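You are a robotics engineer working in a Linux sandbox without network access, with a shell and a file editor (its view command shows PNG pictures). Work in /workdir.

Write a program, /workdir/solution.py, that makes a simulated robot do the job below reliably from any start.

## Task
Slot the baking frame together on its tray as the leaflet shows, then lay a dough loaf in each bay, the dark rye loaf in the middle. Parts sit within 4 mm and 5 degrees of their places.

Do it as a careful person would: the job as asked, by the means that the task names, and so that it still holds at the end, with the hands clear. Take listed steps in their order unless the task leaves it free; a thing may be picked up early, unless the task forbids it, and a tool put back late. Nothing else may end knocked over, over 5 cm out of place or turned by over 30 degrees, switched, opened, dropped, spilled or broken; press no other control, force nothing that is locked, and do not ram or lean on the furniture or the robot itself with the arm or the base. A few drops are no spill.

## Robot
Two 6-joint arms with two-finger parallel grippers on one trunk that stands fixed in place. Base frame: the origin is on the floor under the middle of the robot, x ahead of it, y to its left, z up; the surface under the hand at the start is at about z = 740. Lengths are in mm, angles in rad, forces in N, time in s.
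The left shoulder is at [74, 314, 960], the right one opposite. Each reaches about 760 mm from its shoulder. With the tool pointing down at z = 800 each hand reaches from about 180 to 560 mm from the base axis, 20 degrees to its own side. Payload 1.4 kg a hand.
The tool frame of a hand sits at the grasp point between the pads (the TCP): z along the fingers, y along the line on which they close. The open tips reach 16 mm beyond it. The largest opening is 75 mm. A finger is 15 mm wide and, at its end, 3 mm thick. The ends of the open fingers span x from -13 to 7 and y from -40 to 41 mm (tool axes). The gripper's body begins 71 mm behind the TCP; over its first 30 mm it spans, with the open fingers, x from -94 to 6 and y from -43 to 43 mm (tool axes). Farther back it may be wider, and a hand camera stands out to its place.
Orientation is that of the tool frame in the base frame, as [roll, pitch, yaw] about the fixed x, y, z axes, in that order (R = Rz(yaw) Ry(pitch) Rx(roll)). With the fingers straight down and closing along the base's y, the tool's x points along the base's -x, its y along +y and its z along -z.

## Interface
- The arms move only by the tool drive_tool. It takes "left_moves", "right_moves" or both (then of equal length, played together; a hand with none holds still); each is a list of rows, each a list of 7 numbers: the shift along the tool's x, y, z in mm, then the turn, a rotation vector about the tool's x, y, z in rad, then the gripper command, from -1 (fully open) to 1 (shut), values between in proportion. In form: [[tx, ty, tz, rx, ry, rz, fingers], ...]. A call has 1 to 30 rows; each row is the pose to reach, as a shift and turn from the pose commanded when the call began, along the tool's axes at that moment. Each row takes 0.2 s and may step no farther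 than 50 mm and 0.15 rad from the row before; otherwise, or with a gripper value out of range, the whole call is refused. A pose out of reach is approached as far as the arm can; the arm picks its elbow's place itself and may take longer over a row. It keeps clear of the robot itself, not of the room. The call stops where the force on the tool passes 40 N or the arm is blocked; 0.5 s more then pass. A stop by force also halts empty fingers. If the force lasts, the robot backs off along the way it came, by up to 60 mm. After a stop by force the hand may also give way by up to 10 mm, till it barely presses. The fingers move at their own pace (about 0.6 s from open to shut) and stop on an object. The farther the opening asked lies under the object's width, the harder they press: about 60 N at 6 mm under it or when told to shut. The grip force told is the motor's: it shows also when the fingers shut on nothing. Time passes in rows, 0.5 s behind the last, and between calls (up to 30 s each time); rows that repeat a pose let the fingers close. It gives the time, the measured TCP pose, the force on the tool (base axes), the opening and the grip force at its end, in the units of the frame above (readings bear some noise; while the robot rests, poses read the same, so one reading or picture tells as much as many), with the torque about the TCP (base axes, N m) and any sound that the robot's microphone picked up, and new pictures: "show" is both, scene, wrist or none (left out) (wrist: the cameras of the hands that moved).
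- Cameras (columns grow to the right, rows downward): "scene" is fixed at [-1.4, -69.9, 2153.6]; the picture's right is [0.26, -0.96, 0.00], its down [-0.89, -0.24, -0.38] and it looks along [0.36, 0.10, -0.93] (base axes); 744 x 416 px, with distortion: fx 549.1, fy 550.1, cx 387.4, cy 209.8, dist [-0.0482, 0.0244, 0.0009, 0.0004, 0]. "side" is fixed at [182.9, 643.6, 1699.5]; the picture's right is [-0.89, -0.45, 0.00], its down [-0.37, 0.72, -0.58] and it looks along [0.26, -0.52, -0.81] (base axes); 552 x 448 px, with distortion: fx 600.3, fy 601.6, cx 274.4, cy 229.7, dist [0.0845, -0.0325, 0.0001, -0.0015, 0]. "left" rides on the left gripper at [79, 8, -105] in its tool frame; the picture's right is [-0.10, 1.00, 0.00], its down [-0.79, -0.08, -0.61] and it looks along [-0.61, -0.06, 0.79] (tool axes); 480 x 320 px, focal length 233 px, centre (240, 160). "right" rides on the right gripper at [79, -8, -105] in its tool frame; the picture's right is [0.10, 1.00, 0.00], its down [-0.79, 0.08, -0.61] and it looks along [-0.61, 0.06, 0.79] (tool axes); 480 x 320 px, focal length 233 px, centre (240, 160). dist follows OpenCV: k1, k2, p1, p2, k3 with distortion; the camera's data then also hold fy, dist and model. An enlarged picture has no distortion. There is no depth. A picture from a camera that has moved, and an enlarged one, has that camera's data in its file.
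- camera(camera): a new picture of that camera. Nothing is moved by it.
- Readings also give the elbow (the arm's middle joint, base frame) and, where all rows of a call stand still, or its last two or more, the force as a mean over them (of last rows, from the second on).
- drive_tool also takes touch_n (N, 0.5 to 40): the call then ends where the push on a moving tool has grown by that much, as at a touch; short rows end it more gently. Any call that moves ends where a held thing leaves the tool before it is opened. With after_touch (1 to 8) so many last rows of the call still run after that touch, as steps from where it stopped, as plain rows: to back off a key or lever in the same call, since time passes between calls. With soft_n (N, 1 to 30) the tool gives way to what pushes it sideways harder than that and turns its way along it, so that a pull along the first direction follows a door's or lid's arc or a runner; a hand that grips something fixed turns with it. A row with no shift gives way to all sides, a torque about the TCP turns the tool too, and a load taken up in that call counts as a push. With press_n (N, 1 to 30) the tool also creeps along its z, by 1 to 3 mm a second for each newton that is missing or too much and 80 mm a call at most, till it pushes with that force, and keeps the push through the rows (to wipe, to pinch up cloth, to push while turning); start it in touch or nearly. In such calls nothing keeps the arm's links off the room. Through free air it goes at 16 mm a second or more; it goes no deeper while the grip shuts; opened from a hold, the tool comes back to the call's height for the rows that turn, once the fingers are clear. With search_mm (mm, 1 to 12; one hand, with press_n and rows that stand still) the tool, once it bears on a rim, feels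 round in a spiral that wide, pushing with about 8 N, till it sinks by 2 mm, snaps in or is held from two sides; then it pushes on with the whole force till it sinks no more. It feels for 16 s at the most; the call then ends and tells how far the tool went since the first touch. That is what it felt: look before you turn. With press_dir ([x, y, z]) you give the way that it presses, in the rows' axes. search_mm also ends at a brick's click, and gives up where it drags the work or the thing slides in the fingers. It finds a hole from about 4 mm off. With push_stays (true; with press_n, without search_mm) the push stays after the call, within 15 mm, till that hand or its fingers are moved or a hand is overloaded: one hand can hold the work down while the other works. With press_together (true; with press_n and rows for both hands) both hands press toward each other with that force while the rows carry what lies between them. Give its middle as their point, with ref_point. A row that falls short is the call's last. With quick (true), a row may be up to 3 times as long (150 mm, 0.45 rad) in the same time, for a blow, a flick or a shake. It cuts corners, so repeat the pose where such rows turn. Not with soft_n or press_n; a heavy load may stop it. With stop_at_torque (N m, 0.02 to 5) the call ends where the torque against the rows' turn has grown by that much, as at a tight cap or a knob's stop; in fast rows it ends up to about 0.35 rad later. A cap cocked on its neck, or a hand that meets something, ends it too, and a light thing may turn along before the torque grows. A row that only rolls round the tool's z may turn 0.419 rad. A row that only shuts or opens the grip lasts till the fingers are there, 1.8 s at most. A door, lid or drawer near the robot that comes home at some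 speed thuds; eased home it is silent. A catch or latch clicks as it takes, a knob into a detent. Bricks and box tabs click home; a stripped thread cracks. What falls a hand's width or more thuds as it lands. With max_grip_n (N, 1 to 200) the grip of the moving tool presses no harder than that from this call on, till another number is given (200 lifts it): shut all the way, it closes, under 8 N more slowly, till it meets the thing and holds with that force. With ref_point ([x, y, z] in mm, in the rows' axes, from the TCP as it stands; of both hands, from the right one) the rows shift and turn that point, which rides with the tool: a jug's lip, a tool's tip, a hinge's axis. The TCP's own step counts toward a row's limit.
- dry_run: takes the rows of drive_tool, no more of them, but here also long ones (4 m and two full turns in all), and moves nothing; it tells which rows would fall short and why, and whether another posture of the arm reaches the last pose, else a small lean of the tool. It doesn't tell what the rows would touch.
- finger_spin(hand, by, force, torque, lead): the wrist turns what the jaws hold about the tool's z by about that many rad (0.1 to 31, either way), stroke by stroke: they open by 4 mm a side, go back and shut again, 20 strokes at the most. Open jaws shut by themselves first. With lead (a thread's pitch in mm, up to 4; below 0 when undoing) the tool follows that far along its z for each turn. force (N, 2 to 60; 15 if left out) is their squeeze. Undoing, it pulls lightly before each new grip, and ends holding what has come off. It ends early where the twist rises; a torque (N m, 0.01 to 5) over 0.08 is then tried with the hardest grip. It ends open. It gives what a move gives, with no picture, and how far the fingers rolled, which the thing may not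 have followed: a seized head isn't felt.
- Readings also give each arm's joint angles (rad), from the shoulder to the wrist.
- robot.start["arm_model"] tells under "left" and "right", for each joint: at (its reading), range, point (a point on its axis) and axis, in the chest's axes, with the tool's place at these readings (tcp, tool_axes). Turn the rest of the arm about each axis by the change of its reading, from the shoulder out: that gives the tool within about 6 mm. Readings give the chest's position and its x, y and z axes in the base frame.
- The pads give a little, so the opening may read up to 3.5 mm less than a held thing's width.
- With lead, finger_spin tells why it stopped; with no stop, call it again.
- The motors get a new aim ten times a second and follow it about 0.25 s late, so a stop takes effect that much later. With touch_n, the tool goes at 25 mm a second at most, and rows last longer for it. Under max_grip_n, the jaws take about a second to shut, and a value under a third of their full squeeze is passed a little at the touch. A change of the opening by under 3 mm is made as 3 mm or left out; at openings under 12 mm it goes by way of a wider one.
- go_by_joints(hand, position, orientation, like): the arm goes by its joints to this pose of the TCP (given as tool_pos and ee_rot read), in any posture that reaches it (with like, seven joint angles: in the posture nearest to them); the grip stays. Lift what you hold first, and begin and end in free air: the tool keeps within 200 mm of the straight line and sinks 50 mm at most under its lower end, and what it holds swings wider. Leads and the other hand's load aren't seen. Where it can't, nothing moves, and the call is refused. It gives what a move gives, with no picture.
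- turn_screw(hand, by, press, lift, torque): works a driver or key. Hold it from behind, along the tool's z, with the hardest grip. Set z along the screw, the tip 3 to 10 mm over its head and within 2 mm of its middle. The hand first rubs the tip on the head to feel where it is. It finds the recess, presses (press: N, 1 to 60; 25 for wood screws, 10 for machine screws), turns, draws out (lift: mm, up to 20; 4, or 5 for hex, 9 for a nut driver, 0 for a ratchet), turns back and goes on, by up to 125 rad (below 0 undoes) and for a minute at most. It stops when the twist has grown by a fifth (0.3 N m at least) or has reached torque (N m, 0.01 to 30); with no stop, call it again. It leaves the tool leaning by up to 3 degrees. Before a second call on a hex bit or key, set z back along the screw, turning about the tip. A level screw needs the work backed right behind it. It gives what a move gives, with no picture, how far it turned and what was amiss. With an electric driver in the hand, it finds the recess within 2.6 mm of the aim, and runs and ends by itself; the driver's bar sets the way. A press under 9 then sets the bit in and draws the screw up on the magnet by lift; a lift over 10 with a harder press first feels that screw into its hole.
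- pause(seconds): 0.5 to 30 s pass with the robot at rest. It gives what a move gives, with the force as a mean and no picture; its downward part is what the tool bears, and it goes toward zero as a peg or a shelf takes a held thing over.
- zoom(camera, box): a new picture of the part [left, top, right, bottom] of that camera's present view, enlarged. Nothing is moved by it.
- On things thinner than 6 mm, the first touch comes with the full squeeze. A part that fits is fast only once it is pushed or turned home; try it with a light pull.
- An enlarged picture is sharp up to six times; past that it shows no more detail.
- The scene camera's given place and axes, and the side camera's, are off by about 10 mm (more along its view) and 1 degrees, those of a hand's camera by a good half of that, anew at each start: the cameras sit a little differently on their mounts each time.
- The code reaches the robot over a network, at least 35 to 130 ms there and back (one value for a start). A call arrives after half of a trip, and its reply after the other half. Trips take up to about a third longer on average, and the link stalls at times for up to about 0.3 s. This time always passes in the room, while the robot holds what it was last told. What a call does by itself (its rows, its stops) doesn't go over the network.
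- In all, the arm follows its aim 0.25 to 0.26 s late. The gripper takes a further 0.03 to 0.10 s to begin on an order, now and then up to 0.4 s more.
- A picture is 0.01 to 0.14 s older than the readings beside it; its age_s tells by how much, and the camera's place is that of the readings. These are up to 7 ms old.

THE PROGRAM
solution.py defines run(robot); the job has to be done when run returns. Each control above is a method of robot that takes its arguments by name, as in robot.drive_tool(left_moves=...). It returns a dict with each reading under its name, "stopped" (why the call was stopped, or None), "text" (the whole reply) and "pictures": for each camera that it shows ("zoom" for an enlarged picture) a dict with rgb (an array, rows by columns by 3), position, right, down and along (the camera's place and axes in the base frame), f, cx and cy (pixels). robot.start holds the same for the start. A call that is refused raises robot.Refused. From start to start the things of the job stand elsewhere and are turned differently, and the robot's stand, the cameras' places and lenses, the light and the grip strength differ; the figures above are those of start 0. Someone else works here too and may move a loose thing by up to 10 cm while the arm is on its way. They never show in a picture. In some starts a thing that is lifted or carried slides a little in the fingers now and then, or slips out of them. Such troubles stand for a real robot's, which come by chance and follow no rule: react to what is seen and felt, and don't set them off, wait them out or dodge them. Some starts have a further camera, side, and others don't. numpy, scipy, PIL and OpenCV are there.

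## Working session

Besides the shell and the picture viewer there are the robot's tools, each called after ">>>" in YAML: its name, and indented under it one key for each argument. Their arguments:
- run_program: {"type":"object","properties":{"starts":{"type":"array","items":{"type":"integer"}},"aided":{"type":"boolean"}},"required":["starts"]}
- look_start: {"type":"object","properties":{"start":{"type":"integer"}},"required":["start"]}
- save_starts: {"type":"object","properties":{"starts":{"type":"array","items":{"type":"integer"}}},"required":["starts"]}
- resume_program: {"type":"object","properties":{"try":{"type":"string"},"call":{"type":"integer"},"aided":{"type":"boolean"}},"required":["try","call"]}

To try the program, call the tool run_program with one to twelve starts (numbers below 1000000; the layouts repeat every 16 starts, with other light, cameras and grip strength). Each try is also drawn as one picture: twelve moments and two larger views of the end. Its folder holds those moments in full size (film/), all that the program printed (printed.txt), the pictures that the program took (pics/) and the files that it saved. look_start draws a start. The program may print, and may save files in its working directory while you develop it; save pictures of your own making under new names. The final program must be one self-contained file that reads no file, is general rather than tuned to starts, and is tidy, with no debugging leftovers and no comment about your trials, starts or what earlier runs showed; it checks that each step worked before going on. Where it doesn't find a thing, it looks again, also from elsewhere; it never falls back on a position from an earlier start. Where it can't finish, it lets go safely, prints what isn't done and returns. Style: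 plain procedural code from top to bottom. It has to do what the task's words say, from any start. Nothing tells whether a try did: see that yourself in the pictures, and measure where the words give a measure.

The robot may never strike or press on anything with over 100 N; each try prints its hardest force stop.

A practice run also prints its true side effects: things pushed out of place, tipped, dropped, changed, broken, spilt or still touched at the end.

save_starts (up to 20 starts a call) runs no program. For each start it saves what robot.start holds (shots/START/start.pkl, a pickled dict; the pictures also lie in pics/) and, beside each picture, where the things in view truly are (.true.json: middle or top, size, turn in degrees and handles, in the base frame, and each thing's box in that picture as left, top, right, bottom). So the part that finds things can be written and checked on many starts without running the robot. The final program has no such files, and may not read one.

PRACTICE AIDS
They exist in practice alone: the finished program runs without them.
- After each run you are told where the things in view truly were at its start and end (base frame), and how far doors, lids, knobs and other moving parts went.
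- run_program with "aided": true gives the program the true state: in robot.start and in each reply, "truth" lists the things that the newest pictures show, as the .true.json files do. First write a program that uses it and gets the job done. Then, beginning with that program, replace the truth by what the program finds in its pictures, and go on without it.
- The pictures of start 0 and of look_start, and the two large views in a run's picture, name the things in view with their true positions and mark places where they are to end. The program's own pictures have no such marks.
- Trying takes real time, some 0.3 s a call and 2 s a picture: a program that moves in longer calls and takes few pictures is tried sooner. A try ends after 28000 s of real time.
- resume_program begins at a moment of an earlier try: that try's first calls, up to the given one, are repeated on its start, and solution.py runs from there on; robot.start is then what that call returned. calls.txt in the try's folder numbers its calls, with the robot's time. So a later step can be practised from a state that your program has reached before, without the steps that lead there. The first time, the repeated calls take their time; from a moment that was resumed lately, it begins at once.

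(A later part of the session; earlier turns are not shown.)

```bash
cd /workdir && sed -n 1,300p dev/p7.py
```

```text
# ---------------------------------------------------------------- taking and putting

LOAF_SQUEEZE = 3.5
LOAF_RELEASE = 56.0
LOAF_PATS = (49.0, LOAF_RELEASE) * 3  # they stop a loaf rocking and keep it midway between the fingers
LOAF_PINCH = 46.5
LOAF_LOOSE = 47.0  # fingers that stop wider than this have not got a proper hold
BOARD_RELEASE = THICK + 16
FLAT = np.array([1, 1, 0, 0, 0, 1])

# The heights at which a part is checked on its way down, how near it should be there, and how much height counts.
STAGES = {"long": ((22, 2.5, 0.3), (3.5, 1.3, 0.4)),
          "cross": ((HEIGHT + 6, 1.8, 0.3), (SLOT_DEPTH + 6, 1.3, 0.3)),
          "white": ((40, 2.0, 0.3), (0, 1.4, 0.6)),
          "rye": ((40, 2.0, 0.3), (0, 1.4, 0.6))}


def aligned(T, other):
    """T or its half turn, whichever points more like the other pose; the parts look the same either way round."""
    return T @ HALF_TURN if T[:3, 0] @ other[:3, 0] < 0 else T


def offset(thing, goal):
    return step_between(goal, aligned(placed(thing), goal))


def let_go(world, arm, opening):
    thing, arm["held"] = arm["held"], None
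    thing.update(T=placed(thing), parent=None, shape=SHAPES[thing["kind"]])
    set_fingers(world, arm, opening)


def withdraw(world, arm):
    if apply(arm["tool"]["T"], key_points(arm))[:, 2].min() < work_top(world) + 10:
        slide(world, arm, backed(arm["tool"]["T"], 40), 7, free=False)
    rise(world, arm)


def keeps_hold(world, arm):
    """Tells whether the thing is still between the fingers; if not, it is no longer known where it is."""
    thing = arm["held"]
    if thing and not 0.55 < arm["width"] / thing["shape"]["size"][abs(thing["T"][1, :3]).argmax()] < 1.3:
        SAY("DROPPED width %.1f" % arm["width"])  #DEV
        world["things"] = others_than(world, thing)
        let_go(world, arm, min(OPEN, arm["width"] + 12))
        withdraw(world, arm)
    return arm["held"] is not None


def take(world, plan):
    """Shuts the fingers on the thing. Tells whether it was where it should be and is now between them."""
    arm, thing = plan["arm"], plan["thing"]

    def aim(height):
        pose = stance(thing) @ plan["take"]
        points = apply(pose, plan["points"])
        return backed(pose, max(height, (floor_at(world, points) + 1 - points[:, 2]).max()))

    if not travel(world, arm, aim(60), plan["opening"]):
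        return False
    look(world, arm, [thing], [thing])
    if not is_seen(thing) or pose_costs(world, arm, thing, aim(2)[None], plan["points"], 0.02)[0] == np.inf:
        return False
    for height in (corners(thing)[:, 2].max() + 7 - apply(aim(0), plan["points"])[:, 2].min(), 0):
        slide(world, arm, aim(height), 8, height > 0)
        look(world, arm)
        if not is_seen(thing, 0.45 if height else 0.3):
            return False
        if not settle(world, arm, aim(height), 1.6, 0.3 if height else 0.8, 4, height > 0):
            return False
    SAY("grip miss %.1f" % miss(arm, aim(0), 1))  #DEV
    if miss(arm, aim(0), 1) > 8:
        return False
    set_fingers(world, arm, 0, max_grip_n=LOAF_SQUEEZE if is_loaf(thing) else 200)
    if is_loaf(thing) and arm["width"] > LOAF_LOOSE:
        SAY("regrip w%.1f" % arm["width"])  #DEV
        set_fingers(world, arm, LOAF_RELEASE)
        set_fingers(world, arm, 0)
    slip = step_between(arm["tool"]["T"], aim(0)) * (1, 0, 1, 0, 1, 0)
    thing.update(T=nudge(np.eye(4), slip) @ inverse(plan["held"]), parent=arm["tool"], level=False)
    if is_loaf(thing):
        shape, squash = thing["shape"], (1, (arm["width"] + 0.8) / LOAF_SIZE[1], 1)
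        thing["shape"] = dict(shape, hull=shape["hull"] * squash, blocks=shape["blocks"] * squash)
    arm["held"] = thing
    DEV["held"] = inverse(plan["held"])  #DEV
    return keeps_hold(world, arm)


def watch(world, arm, around, widely=False):
    """Looks at the held thing and those around its goal, and follows what has slid. Tells whether all are there."""
    if not keeps_hold(world, arm):
        return False
    views = look(world, arm, [arm["held"]] + around, [arm["held"]] * widely)
    for thing in [t for t in [arm["held"]] + around if t["found"] < (0.45 if is_loaf(t) else 0.62) * t["shown"]]:
        before = dict(thing)
        follow_thing(world, views, thing, 6 if thing["parent"] else 3)
        SAY("stray %s %d/%d -> %d/%d %s" % (thing["kind"], before["found"], before["shown"], thing["found"], thing["shown"], fs(step_between(before["T"], thing["T"]))))  #DEV
        if thing["found"] < max(before["found"] + 0.1 * before["shown"], 0.4 * thing["shown"]):
            thing.update(before)
    return all(is_seen(t) for t in around if t["kind"] != "cross" and t["shown"] > 60)


def guide(world, arm, aim, around, within, upward):
    """Brings the loaded tool to the pose that aim() tells, by trimming and looking. Tells whether it got near."""
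    for _ in range(3):
        if not keeps_hold(world, arm) or (arm["tool"]["T"] - aim())[2, 3] > 9:
            return False
        if not (settle(world, arm, aim(), 0.55 * within, upward) and watch(world, arm, around)):
            return False
        SAY("z%d miss %.1f %s" % (placed(arm["held"])[2, 3], miss(arm, aim()), fs(step_between(aim() @ arm["held"]["T"], placed(arm["held"])))))  #DEV
        if miss(arm, aim()) < within:
            break
    return miss(arm, aim()) < within + 2


def put(world, arm, goal, around):
    """Carries the held thing to the pose that goal() tells and lowers it there. Tells whether it got there.

    With no things around it, the goal is a spot on the bare table.
    """
    thing = arm["held"]

    def aim(height):
        pose = goal() @ inverse(thing["T"])
        if is_loaf(thing) and around:
            height += max(4, FRAME_TOP - apply(pose, FINGER_WAIST)[2])
        return raised(pose, max(height, goal()[2, 3] + 4 - apply(pose, gripper_points(arm["width"]))[:, 2].min()))

    if not (travel(world, arm, aim(0)) and watch(world, arm, around, True)):
        return False
    SAY("in hand " + fs(step_between(DEV["held"], thing["T"])) + " w%.1f" % arm["width"])  #DEV
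    if pose_costs(world, arm, thing, aim(4)[None], gripper_points(20), 0.02)[0] == np.inf:
        return False
    if not around:
        return slide(world, arm, aim(25), 8) and watch(world, arm, []) and slide(world, arm, aim(3), 4, free=False)
    for height, within, upward in STAGES[thing["kind"]]:
        if not (slide(world, arm, aim(height), 6) and guide(world, arm, lambda: aim(height), around, within, upward)):
            return False
    if thing["kind"] == "cross":
        if not (slide(world, arm, aim(-2), 4, free=False) and watch(world, arm, around)):
            return False
        SAY("seated " + fs(step_between(goal(), placed(thing))))  #DEV
        return corners(thing)[::2, 2].max() - goal()[2, 3] < 12
    return True


def release(world, arm, floor, around):
    """Lets go of the held thing just over its floor and draws back. Tells whether it is seen to rest there."""
    thing = arm["held"]
    let_go(world, arm, (LOAF_RELEASE if around else 64) if is_loaf(thing) else BOARD_RELEASE)
    if is_loaf(thing) and around:
        set_fingers(world, arm, *LOAF_PATS)
    thing["T"] = upright(*middle(thing)[:2], floor, yaw_of(thing["T"]))
    withdraw(world, arm)
    look(world, arm, [thing] + around, [thing])
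    return is_seen(thing)


def set_down(world, arm):
    """Lowers what the hand holds till it rests on something, and lets go."""
    down = -arm["tool"]["T"][2, :3]
    depths = np.arange(0, max(1, corners(arm["held"])[:, 2].min() - TABLE), 5)[:30]
    drive(world, arm, [[*(depth * down).tolist(), 0, 0, 0, 1] for depth in depths], touch_n=15)
    arm.update(command=arm["angles"], anchored=False)
    let_go(world, arm, min(OPEN, arm["width"] + 14))
    withdraw(world, arm)


def set_aside(world, arm, homes=()):
    """Puts what the hand holds back where it came from, or on another free spot that it can reach."""
    thing = arm["held"]
    spots = [spot @ end for spot in [*homes, *free_spots(world, thing)] for end in (np.eye(4), HALF_TURN)]
    if spots:
        costs = pose_costs(world, arm, thing, spots @ inverse(thing["T"]), gripper_points(arm["width"] + 16), 0.05)
        costs += [swing_cost(thing, placed(thing), spot) + np.linalg.norm(spot[:3, 3] - middle(thing)) / 200 for spot in spots]
        costs[2 * len(homes):] += 2
        spot = spots[costs.argmin()]
        SAY("set aside %.1f %s" % (costs.min(), fmt(spot)))  #DEV
        if put(world, arm, lambda: spot, []):
            release(world, arm, spot[2, 3], [])
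    if keeps_hold(world, arm):
        set_down(world, arm)


def carry(world, plan, goal, around):
    """Takes a thing to its goal and lets go. If that fails, it ends on the table and all is looked over again."""
    arm, thing = plan["arm"], plan["thing"]
    grip = stance(thing) @ plan["take"]
    make_way(world, arm)
    if take(world, plan):
        home = upright(*placed(thing)[:3, 3], yaw_of(placed(thing)))
        for _ in range(3):
            if put(world, arm, lambda: goal() @ plan["end"], around) and release(world, arm, goal()[2, 3], around):
                SAY("left at " + fs(offset(thing, goal())))  #DEV
                return
            if not keeps_hold(world, arm):
                break
            SAY("PUT FAILED")  #DEV
            rise(world, arm)
            follow_work(world, arm)
        doubt_things(world)
        if keeps_hold(world, arm):
            set_aside(world, arm, [home])
    doubt_things(world)
    arm["failed"].append(grip)
    withdraw(world, arm)
    SAY("SEARCH")  #DEV
    search(world, ("tray", thing["kind"]))


def stand_up(world, plan):
    """One hand holds a fallen board up; the other takes it over and sets it down on its edge."""
    board, giver, taker = plan["thing"], plan["arm"], plan["taker"]
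    grip = board["T"] @ plan["take"]
    make_way(world, giver)
    if take(world, plan) and travel(world, giver, plan["pose"] @ inverse(board["T"])) and watch(world, giver, [], True):
        costs = takeover_costs(world, taker, board, [placed(board)], [inverse(board["T"])], 0.1).ravel()
        giver["held"] = dict(board)
        board.update(T=placed(board), parent=None)
        SAY("takeover %.1f" % costs.min())  #DEV
        if costs.min() < np.inf and take(world, dict(pick(grips_for(board, True), costs.argmin()), arm=taker, thing=board)):
            let_go(world, giver, OPEN)
            slide(world, giver, backed(giver["tool"]["T"], 60), free=False)
            make_way(world, taker)
            if keeps_hold(world, taker):
                set_aside(world, taker)
        else:
            withdraw(world, taker)
            make_way(world, giver)
            world["things"] = others_than(world, board)
    if keeps_hold(world, giver):
        world["things"] = others_than(world, board)
        travel(world, giver, grip)
        set_down(world, giver)
    giver["failed"].append(grip)
    withdraw(world, giver)
    SAY("SEARCH")  #DEV
    search(world, ("tray", board["kind"]))


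def drag(world, board, goal, around):
    """Shifts the assembled frame on the tray by one of its cross boards."""
    plan = plan_move(world, board, board["T"], goal, snug=True)
    SAY("== drag " + desc(plan) + fs(offset(board, goal)))  #DEV
    if plan["cost"] == np.inf:
        return
    arm = plan["arm"]

    def aim():
        return raised(aligned(goal, placed(board)), 2) @ inverse(board["T"])

    make_way(world, arm)
    if take(world, plan) and slide(world, arm, aim(), 3, free=False):
        guide(world, arm, aim, around, 1.2, 0.45)
    if keeps_hold(world, arm):
        let_go(world, arm, THICK + 12)
    withdraw(world, arm)
    look(world, arm, around, [board] + [t for t in around if t["kind"] != "tray"])


def reach_into_bay(goal, R, point):
    """The tool, turned by R, with its tips as near the point as the bay's boards allow, and its widest opening there."""
    x, _, z = apply(inverse(goal), point)
    pose = frame(apply(goal, (x, 0, z)) - R @ (-1, 0, 16), R)
    pose = raised(pose, max(0, FRAME_TOP - apply(pose, FINGER_WAIST)[2]))
    outline = np.vstack([np.linspace((6, 0, 16), (6, 0, -24), 20), np.linspace((-8, 0, 16), (-35, 0, -24), 20)])
    x, _, z = apply(inverse(goal) @ pose, outline).T
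    x, end = x[z < HEIGHT + 1], SLOTS["cross"][1] - THICK / 2 - 2.5
    shift = np.clip(0, -end - x.min(initial=0), end - x.max(initial=0))
    return frame(shift * goal[:3, 0]) @ pose, LOAF_RELEASE + min(12, 0.4 * (apply(pose, FINGER_WAIST)[2] - FRAME_TOP))


def width_share(along):
    """How wide a loaf is that far from its middle, as a share of its width there."""
    return max(0.1, 1 - (abs(along) / 46.5) ** 2.5) ** 0.4


def nudge_loaf(world, loaf, goal):
    """Reaches into the bay on both sides of a loaf, pinches it lightly and slides it to the bay's middle.

    A loaf that is propped on the frame is taken by its upper half. One that lies to a side is first pinched
    straight at several places, beginning at the end beside which the fingers find most room.
    """
    grips = grips_for(loaf, True)
    ways = ways_to_take(world, loaf, raised(goal, 40), dict(grips, cost=25 * (grips["take"][:, 2, 0] + 0.15) ** 2))
    plan, step = plan_move(world, loaf, goal, raised(goal, 12), True, ways), offset(loaf, goal)
    SAY("== nudge " + desc(plan) + fs(step))  #DEV
    if plan["cost"] == np.inf:
        return
    arm, R = plan["arm"], (goal @ plan["end"] @ plan["held"])[:3, :3]
    lying = aligned(stance(loaf), goal)

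    def station(along):
        return reach_into_bay(goal, R, apply(lying, (along, 0, LOAF_TIPS)))

    def on_loaf(pose):
        return apply(inverse(lying) @ pose, (-1, 0, 16))
```

```bash
cd /workdir && sed -n 300,560p dev/p7.py
```

```text
    if not loaf["level"]:
        places = [20 * np.sign(lying[2, 0])]
    elif abs(step[1]) + 25 * abs(step[5]) > 3:
        ends = {end: on_loaf(station(38 * end)[0]) for end in (-1, 1)}
        end = min(ends, key=lambda e: abs(ends[e][1]) + width_share(ends[e][0]) * LOAF_SIZE[1] / 2)
        places = [38 * end, 22 * end, -22 * end, 0]
    else:
        places = [0]
    start, opening = station(places[0])
    make_way(world, arm)
    if not travel(world, arm, raised(start, 40), opening):
        return
    look(world, arm)
    slide(world, arm, raised(start, 40), 5)
    settle(world, arm, raised(start, 40), 1.0, 0.6, 4)
    for along in places:
        pose = station(along)[0]
        if along != places[0]:
            slide(world, arm, raised(arm["tool"]["T"], 9), 5, free=False)
            slide(world, arm, raised(pose, 9), 5, free=False)
        slide(world, arm, pose, 5, free=False)
        look(world, arm)
        settle(world, arm, pose, 1.0, 0.6, 4, free=False)
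        SAY("nudge miss " + fs(step_between(pose, arm["tool"]["T"])))  #DEV
        if miss(arm, pose, 1) > 6:
            break
        pinch = LOAF_PINCH * width_share(on_loaf(pose)[0]) * loaf["level"]
        set_fingers(world, arm, *LOAF_PATS[:4 * loaf["level"]], pinch, max_grip_n=LOAF_SQUEEZE)
        if along == places[-1]:
            ahead = (arm["tool"]["T"] - pose)[:3, 3] @ goal[:3, 0] + on_loaf(pose)[0]
            pose = reach_into_bay(goal, R, apply(goal, (ahead, 0, LOAF_TIPS)))[0]
            if miss(arm, pose, 1) > 6:
                slide(world, arm, pose, 3, free=False)
            settle(world, arm, pose, 0.8, 0.5, 4, free=False)
            SAY("nudged " + fs(step_between(pose, arm["tool"]["T"])) + " w%.1f" % arm["width"])  #DEV
        set_fingers(world, arm, LOAF_RELEASE)
        set_fingers(world, arm, *LOAF_PATS)
    withdraw(world, arm)


def follow_work(world, arm):
    """Finds the tray again if it has been moved, and takes what stands on it along."""
    tray = of_kind(world, "tray")[0]
    if not is_seen(tray):
        views = fixed_views(world, QUARTERS[0])
        found = detect(views, "tray", [arm["held"]])
        if found:
            shift = aligned(found["T"], tray["T"]) @ inverse(tray["T"])
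            for thing in [t for t in others_than(world, arm["held"]) if distance_to(tray, t["T"][:3, 3]) < 5]:
                thing["T"] = shift @ thing["T"]
                follow_thing(world, views, thing, 3)


# ---------------------------------------------------------------- the job

FRAME = [("long", y) for y in SLOTS["cross"]] + [("cross", x) for x in SLOTS["long"]]
BAYS = [("white", 88.0), ("rye", 0.0), ("white", -88.0)]
PLACES = FRAME + BAYS
NAMES = {"long": "long side", "cross": "cross board", "white": "white loaf", "rye": "rye loaf"}


def place_on_tray(world, kind, at):
    """Where the leaflet has the part: at tells how far from the middle of the tray."""
    T = of_kind(world, "tray")[0]["T"]
    tray = upright(*T[:2, 3], TABLE + TRAY_FLOOR, yaw_of(T) % np.pi)
    return tray @ (upright(0, at, 0, 0) if kind == "long" else upright(at, 0, 0, np.pi / 2))


def occupant(world, kind, at):
    for thing in of_kind(world, kind):
        step = offset(thing, place_on_tray(world, kind, at))
        turned = np.linalg.norm(step[5 if is_loaf(thing) else 3:])
        if not thing["parent"] and np.hypot(step[0] / 1.5, step[1]) < 25 and turned < 0.6:
            return thing
    return None


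def misplacement(world, kind, at):
    """The step from the part's place on the tray to the part."""
    thing = occupant(world, kind, at)
    return offset(thing, place_on_tray(world, kind, at)) if thing and thing["level"] else np.full(6, np.inf)


def is_within(step, share=1.0):
    """Whether a misplacement is within that share of what the task allows."""
    return np.hypot(*step[:2]) <= 4 * share and abs(step[5]) <= 5 * DEG * share


def goal_for(world, kind, at):
    """The part's place, adapted to the long sides that stand already."""
    goal = place_on_tray(world, kind, at)
    sides = [(y, occupant(world, "long", y)) for y in SLOTS["cross"] if kind != "long" or y != at]
    sides = [nudge(place_on_tray(world, "long", y), offset(t, place_on_tray(world, "long", y))) for y, t in sides if t]
    if kind == "long":
        return nudge(goal, 0.6 * step_between(goal, sides[0] @ upright(0, 2 * at, 0, 0)) * FLAT) if sides else goal
    if len(sides) < 2:
        return goal
    a, b = (apply(T, (at, 0, 0)) for T in sides)
    adapted = upright(*(a + b)[:2] / 2, goal[2, 3], np.arctan2(*(b - a)[[1, 0]]))
    return adapted @ frame((np.clip(step_between(adapted, goal)[0], -3, 3) * (kind in LOAVES), 0, 0))


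def crosses_in(world):
    return sum(occupant(world, "cross", x) is not None for x in SLOTS["long"])


def is_seated(world, kind, at, slack):
    """Whether the part sits well enough to go on; slack widens the limit for a long side that can still swing."""
    thing = occupant(world, kind, at)
    if not thing or not thing["level"]:
        return False
    if kind != "long" or crosses_in(world) > 1:
        return True
    step = offset(thing, goal_for(world, kind, at))
    return max(abs(step[0]), abs(step[1]) + SLOTS["long"][-1] * abs(step[5])) < slack * (4.5 if crosses_in(world) else 1.7)


def bring(world, kind, at):
    """Makes one move toward filling a place."""
    if lacking(world, (kind,)):
        search(world, ("tray", kind))
        if not of_kind(world, "tray") or is_seated(world, kind, at, 1):
            return
    for board in of_kind(world, *LENGTH):
        if abs(board["T"][2, 2]) < 0.55 and (handover := plan_handover(world, board))["cost"] < np.inf:
            SAY("== stand up %s %s %.1f %s" % (board["kind"], handover["arm"]["hand"], handover["cost"], fmt(handover["pose"])))  #DEV
            stand_up(world, handover)
            return
    there, goal = occupant(world, kind, at), goal_for(world, kind, at)
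    if there and kind == "long" and crosses_in(world):
        drag(world, there, goal, of_kind(world, "tray"))
        return
    if there and is_loaf(there) and middle(there)[2] < FRAME_TOP:
        nudge_loaf(world, there, goal)
        there["doubtful"] = True
        search(world, ("tray", kind))
        return
    used = [occupant(world, *place) for place in PLACES if place != (kind, at)]
    things = [t for t in others_than(world, *used) if t["kind"] == kind and stance(t)[2, 2] >= 0.55]
    things = [there] if there else [t for t in things if is_over_tray(world, t)] or things
    if not things:
        return
    goal = raised(goal, 12 * (kind in LOAVES))
    plan = min((plan_move(world, t, stance(t), goal, kind in LOAVES) for t in things), key=lambda p: p["cost"])
    SAY("== %s %s %s" % (kind, at, desc(plan)))  #DEV
    if plan["cost"] > 18:
        make_way(world, None)
        find_plank(world, overview(world))
        detour = plan_detour(world, things, goal, kind in LOAVES)
        SAY("== detour %s %s" % (desc(detour), fmt(detour.get("spot", goal))))  #DEV
        if detour["cost"] + 8 < plan["cost"]:
            carry(world, detour, lambda: detour["spot"], [])
            return
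    if plan["cost"] < np.inf:
        around = of_kind(world, "tray") + [t for t in used if t and not is_loaf(t)]
        carry(world, plan, lambda: goal_for(world, kind, at), around)


def centre_frame(world):
    """Drags the assembled frame toward the middle of the tray, if it stands off that. Tells whether it did."""
    steps = {place: misplacement(world, *place) for place in FRAME}
    if world["drags"] >= 4 or all(is_within(step, 0.65 + 0.08 * world["drags"]) for step in steps.values()):
        return False
    world["drags"] += 1
    worst = max((FRAME[2], FRAME[-1]), key=lambda p: np.hypot(*steps[p][:2]) + SLOTS["cross"][1] * abs(steps[p][5]))
    around = of_kind(world, "tray") + [occupant(world, *place) for place in FRAME if place != worst]
    drag(world, occupant(world, *worst), place_on_tray(world, *worst), around)
    return True


def touch_up(world):
    """Pats the loaves that lie too far off their places. Tells whether there were any."""
    crooked = [bay for bay in BAYS if occupant(world, *bay) and not is_within(misplacement(world, *bay), 0.72)]
    for place in crooked:
        nudge_loaf(world, occupant(world, *place), goal_for(world, *place))
    return bool(crooked)


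def inspect(world):
    """Looks the work over closely, with the arms aside."""
    search(world, ("tray",))
    if of_kind(world, "tray"):
        look(world, None, of_kind(world, "tray"))
        SAY("inspect " + " ".join("%s(%.1f %.1f %.1f)" % (p[0][0], *(misplacement(world, *p)[[0, 1, 5]] / (1, 1, DEG))) for p in PLACES))  #DEV


def assemble(world):
    """Fills the places in their order, and goes back to any whose part doesn't sit well."""
    tries = dict.fromkeys(PLACES + [None], 0)
    inspected = False
    while of_kind(world, "tray"):
        places = FRAME + [bay for bay in BAYS if tries[bay] < 8]
        place = next((p for p in places if not is_seated(world, *p, 1 + 0.1 * tries[p])), None)
        if place is None and not inspected:
            inspect(world)
            inspected = True
            continue
        tries[place] += 1
        if tries[place] > 8:
            return
        inspected = False
        if place in FRAME:
            bring(world, *place)
        elif centre_frame(world):
            inspect(world)
        elif place:
            bring(world, *place)
        elif not touch_up(world):
            return


def report(world):
    if not of_kind(world, "tray"):
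        print("Not done: the tray was not found.")
        return
    steps = [(kind, at, misplacement(world, kind, at)) for kind, at in PLACES]
    SAY("FINAL " + " ".join("%s(%.1f %.1f %.1f)" % (k[0], s[0], s[1], s[5] / DEG) for k, _, s in steps))  #DEV
    undone = ["the %s %+.0f mm from the tray's middle" % (NAMES[kind], at)
              for kind, at, step in steps if not is_within(step)]
    print("Not in place: " + "; ".join(undone) + "." if undone else "The frame is together and the loaves are in their bays.")


def run(robot):
    start = robot.start
    world = dict(robot=robot, arms=[make_arm(start, hand) for hand in SIDE], things=[], planks=[], cameras=[], drags=0, begun=False)
    for name in ("scene", "side"):
        if name in start["pictures"]:
            picture = start["pictures"][name]
            camera = node(camera_pose(picture), spread((8, 8, 15), 0.7), name=name, gains=colour_cast([picture]))
            camera["whole"] = make_view(picture, camera)
            world["cameras"].append(camera)
    try:
        make_way(world, None)
        calibrate_fixed(world)
        for arm in world["arms"]:
            calibrate_arm(world, arm)
        if lacking(world, ("tray", "long", "cross")):
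            search(world, ("tray", "long", "cross"))
        if of_kind(world, "tray"):
            world["ground"] = Delaunay(surroundings(of_kind(world, "tray", "long", "cross") + world["planks"], 20)[:, :2])
            world["begun"] = True
            assemble(world)
    except robot.Refused as refusal:
        print("The robot refused a call:", refusal)
        for arm in world["arms"]:
            if arm["held"]:
                set_down(world, arm)
    make_way(world, None)
    report(world)
```

```bash
cd /workdir && cat dev/p5.py
```

```text
# ---------------------------------------------------------------- finding things

CELL = 2.5
GRID = np.stack(np.meshgrid(np.arange(60, 860, CELL), np.arange(-680, 680, CELL), indexing="ij"), -1)
UNSEEN = 0.4


def is_loaf(thing):
    return thing["kind"] in LOAVES


def corners(thing, T=None):
    a, b, h = thing["shape"]["size"]
    return apply(placed(thing) if T is None else T, box((-a / 2, a / 2), (-b / 2, b / 2), (0, h)))


def middle(thing):
    return corners(thing).mean(0)


def distance_to(thing, points):
    """Distance of points from the thing's box; below zero inside it."""
    half = thing["shape"]["size"] / 2
    beyond = abs(apply(inverse(placed(thing)), points) - UP * half[2]) - half
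    return np.linalg.norm(np.maximum(beyond, 0), axis=-1) + np.minimum(beyond.max(-1), 0)


def resting_cov(thing, shift, angle, lift=0.1, tilt=0.1):
    """How unsure the pose of a resting thing is: along the table and about the upright, and out of that."""
    R = np.kron(np.eye(2), placed(thing)[:3, :3])
    return R.T @ spread((shift, shift, lift), (tilt, tilt, angle)) @ R


def evidence_for(view, colour, known):
    """From 0 to 1, how much each pixel looks like that colour; UNSEEN behind the robot and the known things."""
    image = cv2.GaussianBlur(view["image"], (0, 0), 0.8)
    warm, yellow, light = warmth(image), yellowness(image), brightness(image)
    light = light - np.percentile(light, 75)
    evidence = {"wood": ramp(warm, 0.25, 0.42) * ramp(yellow, 0.01, 0.05),
                "white": ramp(yellow, 0.03, 0.07) * ramp(warm, 0.48, 0.38),
                "rye": ramp(warm, 0.22, 0.38) * ramp(yellow, 0.03, -0.02) * ramp(light, -0.1, -0.45),
                "dark": ramp(light, -0.3, -0.7) * ramp(warm, 0.25, 0.1),
                "plank": ramp(warm, 0.12, 0.28) * ramp(yellow, 0.08, 0.04)}[colour].astype(np.float32)
    for block in view["screens"] + [corners(t) for t in known if t["kind"] != "tray"]:
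        pixels, depth = project(view, block)
        if depth.min() > 10:
            cv2.fillConvexPoly(evidence, cv2.convexHull(np.round(pixels).astype(np.int32)), UNSEEN)
    return evidence


def from_above(view, image, z):
    """The picture as a map of the level z."""
    pixels, depth = project(view, np.dstack([GRID, np.full(GRID.shape[:2], z)]))
    pixels[depth < 25] = -9
    return cv2.remap(image, pixels.astype(np.float32), None, cv2.INTER_LINEAR, borderValue=UNSEEN)


def grain(view, z):
    """The direction of the edges in a map of the level z, as cosine and sine of twice their normal's angle."""
    red = np.log(cv2.GaussianBlur(view["image"], (0, 0), 0.8)[..., 0] + 12)
    gx, gy = np.gradient(from_above(view, red, z))
    power = gx ** 2 + gy ** 2 + 0.025 ** 2
    return (gx ** 2 - gy ** 2) / power, 2 * gx * gy / power


def guesses(view, kind, roll, floor, known, count=5):
    """Scored poses at which such a thing, rolled about its length and resting at that height, fits the picture."""
    shape = SHAPES[kind]
    rolled = frame(R=turn((roll, 0, 0))) @ frame(-UP * shape["size"][2] / 2)
    a, b, h = abs(rolled[:3, :3] @ shape["size"]) / 2
    loaf = kind in LOAVES
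    centre = floor + h + (PLANK_SIZE[2] / 2 if loaf else 0)
    evidence = evidence_for(view, shape["colour"], known)
    footprint = np.min([from_above(view, evidence, centre + s * h * (0.4 if loaf else 0.9)) for s in (-1, 1)], 0)
    edges = grain(view, centre) if loaf else ()
    steps = np.arange(-int((a + b + 14) / CELL), int((a + b + 14) / CELL) + 1) * CELL
    x, y = np.meshgrid(steps, steps, indexing="ij")
    yaws = np.arange(0, np.pi, 0.2 if loaf else 4 / a)
    scores = []
    for yaw in yaws:
        u, v = abs(x * np.cos(yaw) + y * np.sin(yaw)), abs(y * np.cos(yaw) - x * np.sin(yaw))
        beyond = np.hypot(np.maximum(u - a + b, 0), v) - b if loaf else np.maximum(u - a, v - b)
        inside, ring = beyond < 0, (beyond > 2) & (beyond < 12)
        sides, ends = ring & (u < 0.9 * a), ring & (v < b)
        score = cv2.filter2D(footprint, -1, inside / inside.sum() - 0.35 * sides / sides.sum() - 0.25 * ends / ends.sum())
        if loaf:
            rim, normal = abs(beyond) < 2.5, np.arctan2(*np.gradient(beyond)[::-1])
            score *= 0.6 + sum(cv2.filter2D(e, -1, f(2 * normal) * rim / rim.sum()) for e, f in zip(edges, (np.cos, np.sin)))
        scores.append(score)
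    best, which = np.max(scores, 0), np.argmax(scores, 0)
    peaks = np.argwhere((best >= cv2.dilate(best, np.ones((9, 9)))) & (best > 0.33))
    peaks = sorted(map(tuple, peaks), key=lambda p: -best[p])[:count]
    return [node(upright(*GRID[p], centre, yaws[which[p]]) @ rolled, None, kind=kind, shape=shape, score=best[p],
                 view=view, eye=placed(view["camera"])[:3, 3]) for p in peaks]


def overlaps(thing, others):
    length = thing["shape"]["size"][0]
    spine = middle(thing) + np.outer(np.linspace(-0.45, 0.45, 20) * length, placed(thing)[:3, 0])
    return any(np.mean(distance_to(other, spine) < 2) > 0.35 for other in others if not {"tray", "plank"} & {other["kind"], thing["kind"]})


def is_cut_off(board):
    """Whether a board reaches the border of its picture, so that its length doesn't show."""
    ends = middle(board) + np.outer((-1, 1), placed(board)[:3, 0]) * (board["shape"]["size"][0] / 2 + 12)
    return not in_picture(board["view"], project(board["view"], ends)[0]).all()


def detect(views, kind, known, fallen=False):
    """The clearest thing of that kind that the views show apart from the known things, or None."""
    rolls = (0, np.pi / 2, -np.pi / 2) if fallen and kind in LENGTH else (0,)
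    floors = (TABLE, FRAME_TOP) if fallen and kind != "tray" else (TABLE,)
    ranked = [g for view, roll, floor in itertools.product(views, rolls, floors)
              for g in guesses(view, kind, roll, floor, known)
              if floor == TABLE or any(distance_to(t, middle(g)) < 70 for t in known if t["kind"] in LENGTH)]
    best, record = None, 1.15
    for thing in sorted((g for g in ranked if not (kind in LENGTH and is_cut_off(g))), key=lambda g: -g["score"])[:12]:
        if thing["score"] + 0.88 < record or overlaps(thing, known):
            continue
        loose = (5, 9) if is_loaf(thing) else (6, 10) if abs(thing["T"][2, 2]) < 0.5 else (0.1, 0.1)
        thing["cov"] = resting_cov(thing, 3, 5 if is_loaf(thing) else 2, *loose)
        fit([thing.pop("view")], [thing], [thing], known, coarse=[thing])
        CAND.append(thing)  #DEV
        if thing["matched"] > max(0.45, record - thing["score"]) and not overlaps(thing, known):
            best, record = thing, thing["matched"] + thing["score"]
    return best


# ---------------------------------------------------------------- looking

PARTS = {"tray": 1, "long": 2, "cross": 4, "rye": 1, "white": 2}
LOOSE_MOUNT = spread((12, 12, 20), 1.0)
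QUARTERS = (box((170, 740), (-330, 560), (TABLE, TABLE + HEIGHT)), box((110, 790), (-620, -60), (TABLE, TABLE + HEIGHT)))


def screens(world, own=None):
    """The robot's blocks; of the arm whose camera looks, only its fingers and palm."""
    blocks = [corners(beam(world["arms"][0]))]
    for arm in world["arms"]:
        blocks += arm_blocks(arm)[:9 if arm is own else None]
    return blocks


def hand_view(world, arm):
    expect_tool(arm)
    picture = world["robot"].camera(camera=arm["hand"])["pictures"][arm["hand"]]
    return make_view(picture, arm["camera"], screens(world, arm))


def fixed_views(world, points, cameras=None):
    """An enlarged picture of the room round these points from each fixed camera."""
    views = []
    for camera in cameras or world["cameras"]:
        size = np.array(camera["whole"]["image"].shape[1::-1])
        pixels = project(camera["whole"], points)[0]
        low, high = np.clip(pixels.min(0), 0, size), np.clip(pixels.max(0), 0, size)
        if (high - low).min() > 20:
            reply = world["robot"].zoom(camera=camera["name"], box=[int(v) for v in (*low, *high)])
            views.append(make_view(reply["pictures"]["zoom"], camera, screens(world)))
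    return views


def surroundings(things, margin=30):
    return (np.vstack([corners(t) for t in things])[:, None] + box((-margin, margin), (-margin, margin), (0,))).reshape(-1, 3)


def others_than(world, *things):
    return [t for t in world["things"] if not any(t is thing for thing in things)]


def of_kind(world, *kinds):
    return [t for t in world["things"] if t["kind"] in kinds]


def leeway(thing, scale):
    """The covariance of a thing that may have moved by about that many mm, as the fingers or its support let it."""
    if thing["parent"]:
        turns = (0.15, 1.6 * scale, 0.5 * scale) if is_loaf(thing) else (0.15, scale, 0.15)
        return spread((1.5 * scale, 0.2, scale), turns)
    if thing["kind"] == "tray":
        return resting_cov(thing, 0.7 * scale, 0.2 * scale, 0.02, 0.01)
    if thing.get("level"):
        return resting_cov(thing, scale, (2 if is_loaf(thing) else 0.5) * scale, 0.02, 0.02)
    if is_loaf(thing):
        return spread(1.3 * scale, (4 * scale, 2 * scale, 2 * scale))
    return resting_cov(thing, scale, 0.5 * scale, 0.6 * scale, 0.6 * scale)


def floor_at(world, points):
    """The height of the table, the tray's floor or the plank under these points."""
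    flat = np.asarray(points) * (1, 1, 0) + UP * (TABLE + 1)
    supports = [(t, TRAY_FLOOR) for t in of_kind(world, "tray")] + [(t, PLANK_SIZE[2]) for t in world["planks"]]
    return flat[..., 2] - 1 + sum(height * (distance_to(t, flat) < 0) for t, height in supports)


def is_over_tray(world, thing):
    return floor_at(world, middle(thing)) == TABLE + TRAY_FLOOR


def set_level(world, thing):
    """Puts a board that was seen all but flat on the table or the tray exactly on it, and a loaf on the tray too."""
    floor, T = floor_at(world, middle(thing)), thing["T"]
    if is_loaf(thing):
        near = is_over_tray(world, thing) and abs(middle(thing)[2] - LOAF_SIZE[2] / 2 - floor) < 9
    else:
        near = thing["kind"] != "tray" and abs(corners(thing)[::2, 2] - floor).max() < 8
    thing["level"] = bool(near) and not thing["parent"]
    if thing["level"]:
        thing["T"] = upright(*apply(T, 0.6 * thing["shape"]["size"][2] * UP)[:2], floor, yaw_of(T))


def fitness(thing):
    return thing["found"] - 0.5 * thing["shown"]


def follow_thing(world, views, thing, scale):
    """Finds a thing again that may have moved by a few times that many mm. In doubt, each view leads a search."""
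    others, trials = others_than(world, thing), []
    for leading in [views, []] + [[view] for view in views]:
        trial = dict(thing, cov=leeway(thing, scale))
        if leading:
            fit(leading, [trial], [trial], others, coarse=[trial])
        if leading is not views:
            fit(views, [trial], [trial], others)
        trials.append(trial)
        if trial["found"] >= 0.75 * trial["shown"]:
            break
    thing.update(max(trials, key=fitness))
    set_level(world, thing)


def look(world, arm, around=(), moved=()):
    """Corrects the hand's pose and the things' by new pictures. Things that may have moved are sought widely.

    The fixed cameras join in where things to look around are given; over the tray, the second is tuned to the first.
    """
    views = (fixed_views(world, surroundings(around)) if around else []) + ([hand_view(world, arm)] if arm else [])
    tools = [arm["tool"]] if arm else []
    tuned = world["cameras"][1:] if any(t["kind"] == "tray" for t in around) else []
    before = [t["T"] for t in world["things"]]
    for thing in moved:
        follow_thing(world, views, thing, 3)
    for thing in world["things"]:
        half_hidden = is_loaf(thing) and thing["parent"] and placed(thing)[2, 3] < FRAME_TOP - 25
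        thing["cov"] = leeway(thing, 0.01 if half_hidden else 0.6)
    unsure = [t for t in tools if np.trace(t["cov"][:3, :3]) > 8]
    cov = fit(views, world["things"], tools + world["things"] + tuned, coarse=unsure)
    for thing, T in zip(world["things"], before):
        if thing["matched"] < 0.35:
            thing["T"] = T
    for camera in tuned:
        camera["cov"] = np.linalg.inv(0.7 * np.linalg.inv(cov[-6:, -6:]) + 0.3 * np.linalg.inv(LOOSE_MOUNT))
    LOOKED(world, arm, views, moved)  #DEV
    if arm and views[-1]["found"] > 0.5 * views[-1]["shown"]:
        learn_errors(arm, cov[:6, :6])
    return views


def is_seen(thing, share=0.55):
    return thing["matched"] > share and thing["found"] > 0.7 * share * thing["shown"]


def lacking(world, kinds):
    return [kind for kind in kinds if len(of_kind(world, kind)) < PARTS[kind]]


def add_things(world, views, kinds):
    """Adds what the views show of the things of those kinds that are not known yet."""
    for kind in kinds:
        while lacking(world, (kind,)) and (thing := detect(views, kind, world["things"], world["begun"])):
            thing["doubtful"] = world["begun"] and kind != "tray"
            world["things"].append(thing)
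            set_level(world, thing)
            SAY("found %s %.2f %.2f %s" % (kind, thing["score"], thing["matched"], fmt(thing["T"])))  #DEV


def find_plank(world, views):
    plank = detect(views, "plank", world["things"])
    world["planks"] = [plank] if plank else []


def calibrate_fixed(world):
    """Finds the things in the fixed cameras' pictures, and puts those cameras right by them."""
    views, cameras = [], []
    for camera in world["cameras"]:
        own = fixed_views(world, QUARTERS[0], [camera]) + fixed_views(world, QUARTERS[1], [camera])
        solid = of_kind(world, "tray", "long", "cross")
        if solid:
            camera["cov"] = LOOSE_MOUNT
            fit(own, solid, [camera], coarse=[camera])
            if sum(v["found"] for v in own) < 0.35 * sum(v["shown"] for v in own) + 100:
                continue
        add_things(world, own, ("tray", "long", "cross"))
        views, cameras = views + own, cameras + [camera]
        for thing in world["things"]:
            thing["cov"] = resting_cov(thing, 15, 3, 0.02, 0.02)
        fit(views, world["things"], cameras + world["things"])
    world["cameras"] = cameras
    add_things(world, views, LOAVES)
    find_plank(world, views)
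    LOOKED(world, None, views, world["things"])  #DEV


def calibrate_mount(arm, pictures):
    """Puts the hand's camera right by the open fingers in its pictures. Tells whether both were clear."""
    fingers = [node(frame((0, side * OPEN / 2, 0)), None, arm["tool"], shape=finger_shape(side, SIDE[arm["hand"]]))
               for side in (-1, 1)]
    fit([make_view(p, arm["camera"]) for p in pictures], fingers, [arm["camera"]], coarse=[arm["camera"]])
    return min(f["matched"] for f in fingers) > 0.7


def lookout(arm, point, heading, tilt):
    """The reachable pose nearest to one from which the hand's camera sees the point clear of the fingers."""
    heading += np.arctan2(*(point - foot(arm))[[1, 0]])
    place = point - (30 + 200 * np.tan(tilt)) * np.array([np.cos(heading), np.sin(heading), 0])
    out = unit((place - foot(arm)) * (1, 1, 0))
    for shift in sorted(range(-400, 250, 20), key=abs):
        pose = tool_pose(*(place + shift * out)[:2], TABLE + 170, heading, tilt)
        if solve_angles(arm, pose)[1] > 0.1:
            break
    return pose


def make_way(world, arm):
    for other in world["arms"]:
        if other is not arm:
            park(world, other)


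def calibrate_arm(world, arm):
    """Learns the errors of the hand's camera and of the arm by looking at the work in several postures."""
    make_way(world, arm)
    side, pictures = SIDE[arm["hand"]], [world["robot"].start["pictures"][arm["hand"]]]
    tray = middle(of_kind(world, "tray")[0]) if of_kind(world, "tray") else WORK_MIDDLE
    mounted = False
    for shift, heading, tilt in (((40, 120), 0, 12), ((90, 60), -50, 10), ((40, 180), 35, 0), ((0, -20), 0, 25)):
        travel(world, arm, lookout(arm, tray + (shift[0], side * shift[1], 0), side * heading * DEG, tilt * DEG))
        if not mounted:
            pictures.append(world["robot"].camera(camera=arm["hand"])["pictures"][arm["hand"]])
            arm["camera"]["gains"] = colour_cast(pictures)
            mounted = calibrate_mount(arm, pictures)
        look(world, arm)


def refresh(world, views):
    """Follows the things that these views don't show where they were, and adds those that are lacking."""
    for thing in world["things"]:
        thing["cov"] = leeway(thing, 0.6)
    if world["things"]:
        fit(views, world["things"], world["things"])
    for thing in [t for t in world["things"] if not t["parent"] and t["shown"] > 30 and not is_seen(t)]:
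        follow_thing(world, views, thing, 4)
        thing["doubtful"] = thing["kind"] != "tray"
        if not is_seen(thing):
            SAY("lost %s %.2f %d/%d" % (thing["kind"], thing["matched"], thing["found"], thing["shown"]))  #DEV
            world["things"] = others_than(world, thing)
    add_things(world, views, PARTS)


def likely_pose(views, thing, known, seed):
    """The pose of a thing's middle, near the line along which it was seen, at which all views show its colour."""
    rng = np.random.default_rng(seed)
    size, ray = thing["shape"]["size"], thing["eye"] - middle(thing)
    body = box(*(np.linspace(-1, 1, n) for n in (7, 2, 3))) * size * (0.33 if is_loaf(thing) else 0.46)
    maps = [evidence_for(view, thing["shape"]["colour"], known) for view in views]
    heights = rng.uniform(TABLE, FRAME_TOP + 40, 100) - middle(thing)[2]
    best = np.c_[middle(thing) + np.outer(heights / ray[2], ray), np.tile((yaw_of(thing["T"]), 0, 0), (100, 1))]
    for width in (1, 0.5, 0.35, 0.25, 0.15, 0.08):
        scatter = width * np.array([16, 16, 12, 0.5, 0.35, 0 if is_loaf(thing) else 1.2])
        trials = best[rng.integers(len(best), size=3000)] + scatter * rng.normal(size=(3000, 6))
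        points = body @ Rotation.from_euler("ZYX", trials[:, 3:]).as_matrix().swapaxes(1, 2) + trials[:, None, :3]
        score = -np.mean(points[..., 2] < TABLE - 3, 1) * len(views)
        for view, evidence in zip(views, maps):
            pixels = project(view, points)[0]
            score += np.where(in_picture(view, pixels), read_pixels(evidence, pixels), UNSEEN).mean(1)
        best = trials[np.argsort(-score)[:40]]
    return frame(best[0, :3], Rotation.from_euler("ZYX", best[0, 3:]).as_matrix())


def locate(views, thing, known):
    """Finds how a thing lies that may have fallen any way up."""
    half, fits = frame(UP * thing["shape"]["size"][2] / 2), []
    poses = [thing["T"] @ half] + [likely_pose(views, thing, known, seed) for seed in range(8)]
    for T, roll in itertools.product(poses, (0,) if is_loaf(thing) else (0, np.pi)):
        pivot = node(T @ frame(R=turn((roll, 0, 0))), spread(6, (3, 10, 8) if is_loaf(thing) else (14, 5, 4)))
        trial = dict(thing, T=inverse(half), parent=pivot)
        fit(views, [trial], [pivot], known, coarse=[pivot])
        fits.append(dict(trial, T=placed(trial), parent=None, doubtful=False))
        CAND.append(fits[-1])  #DEV
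    thing.update(max(fits, key=fitness))


def examine(world, thing):
    """Looks from several sides at a thing that may have fallen. Forgets it if it isn't there."""
    arm = min(world["arms"], key=lambda a: abs(np.linalg.norm((middle(thing) - foot(a))[:2]) - 400))
    world["things"] = others_than(world, thing)
    make_way(world, None)
    views = fixed_views(world, surroundings([thing], 70))
    for heading in (-35 * DEG, 35 * DEG):
        travel(world, arm, lookout(arm, middle(thing), heading, 8 * DEG), OPEN)
        views.append(dict(look(world, arm)[-1], camera=node(placed(arm["camera"]), None)))
    locate(views, thing, world["things"])
    fit(views, [thing], [thing], world["things"], reaches=(2,)); LOOKED(world, None, views, [thing])  #DEV
    SAY("examined %s %d/%d %s" % (thing["kind"], thing["found"], thing["shown"], fmt(thing["T"])))  #DEV
    if is_seen(thing):
        world["things"].append(thing)
        set_level(world, thing)


def doubt_things(world):
    """Marks the parts that the last pictures didn't show as they are thought to lie."""
    for thing in of_kind(world, *LENGTH, *LOAVES):
        thing["doubtful"] |= thing["worst"] < 0.45


def overview(world):
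    return fixed_views(world, QUARTERS[0]) + fixed_views(world, QUARTERS[1])


def search(world, kinds):
    """Looks over the table with the arms aside, and then with the hands' cameras for what is lacking or doubtful."""
    make_way(world, None)
    refresh(world, overview(world))
    stations = (230, 440), (260, 180), (430, 380), (430, 60), (620, 330), (620, 60), (400, 600)
    for arm, (x, y) in itertools.product(world["arms"][::-1 if kinds[-1] in LOAVES else 1], stations):
        if lacking(world, kinds):
            make_way(world, arm)
            point = np.array([x, SIDE[arm["hand"]] * y, TABLE])
            travel(world, arm, lookout(arm, point, 0, 0.3 * ramp(x, 300, 620)), OPEN)
            add_things(world, look(world, arm), kinds)
    for _ in range(2):
        for thing in [t for t in world["things"] if t["doubtful"]]:
            examine(world, thing)
            doubt_things(world)
```

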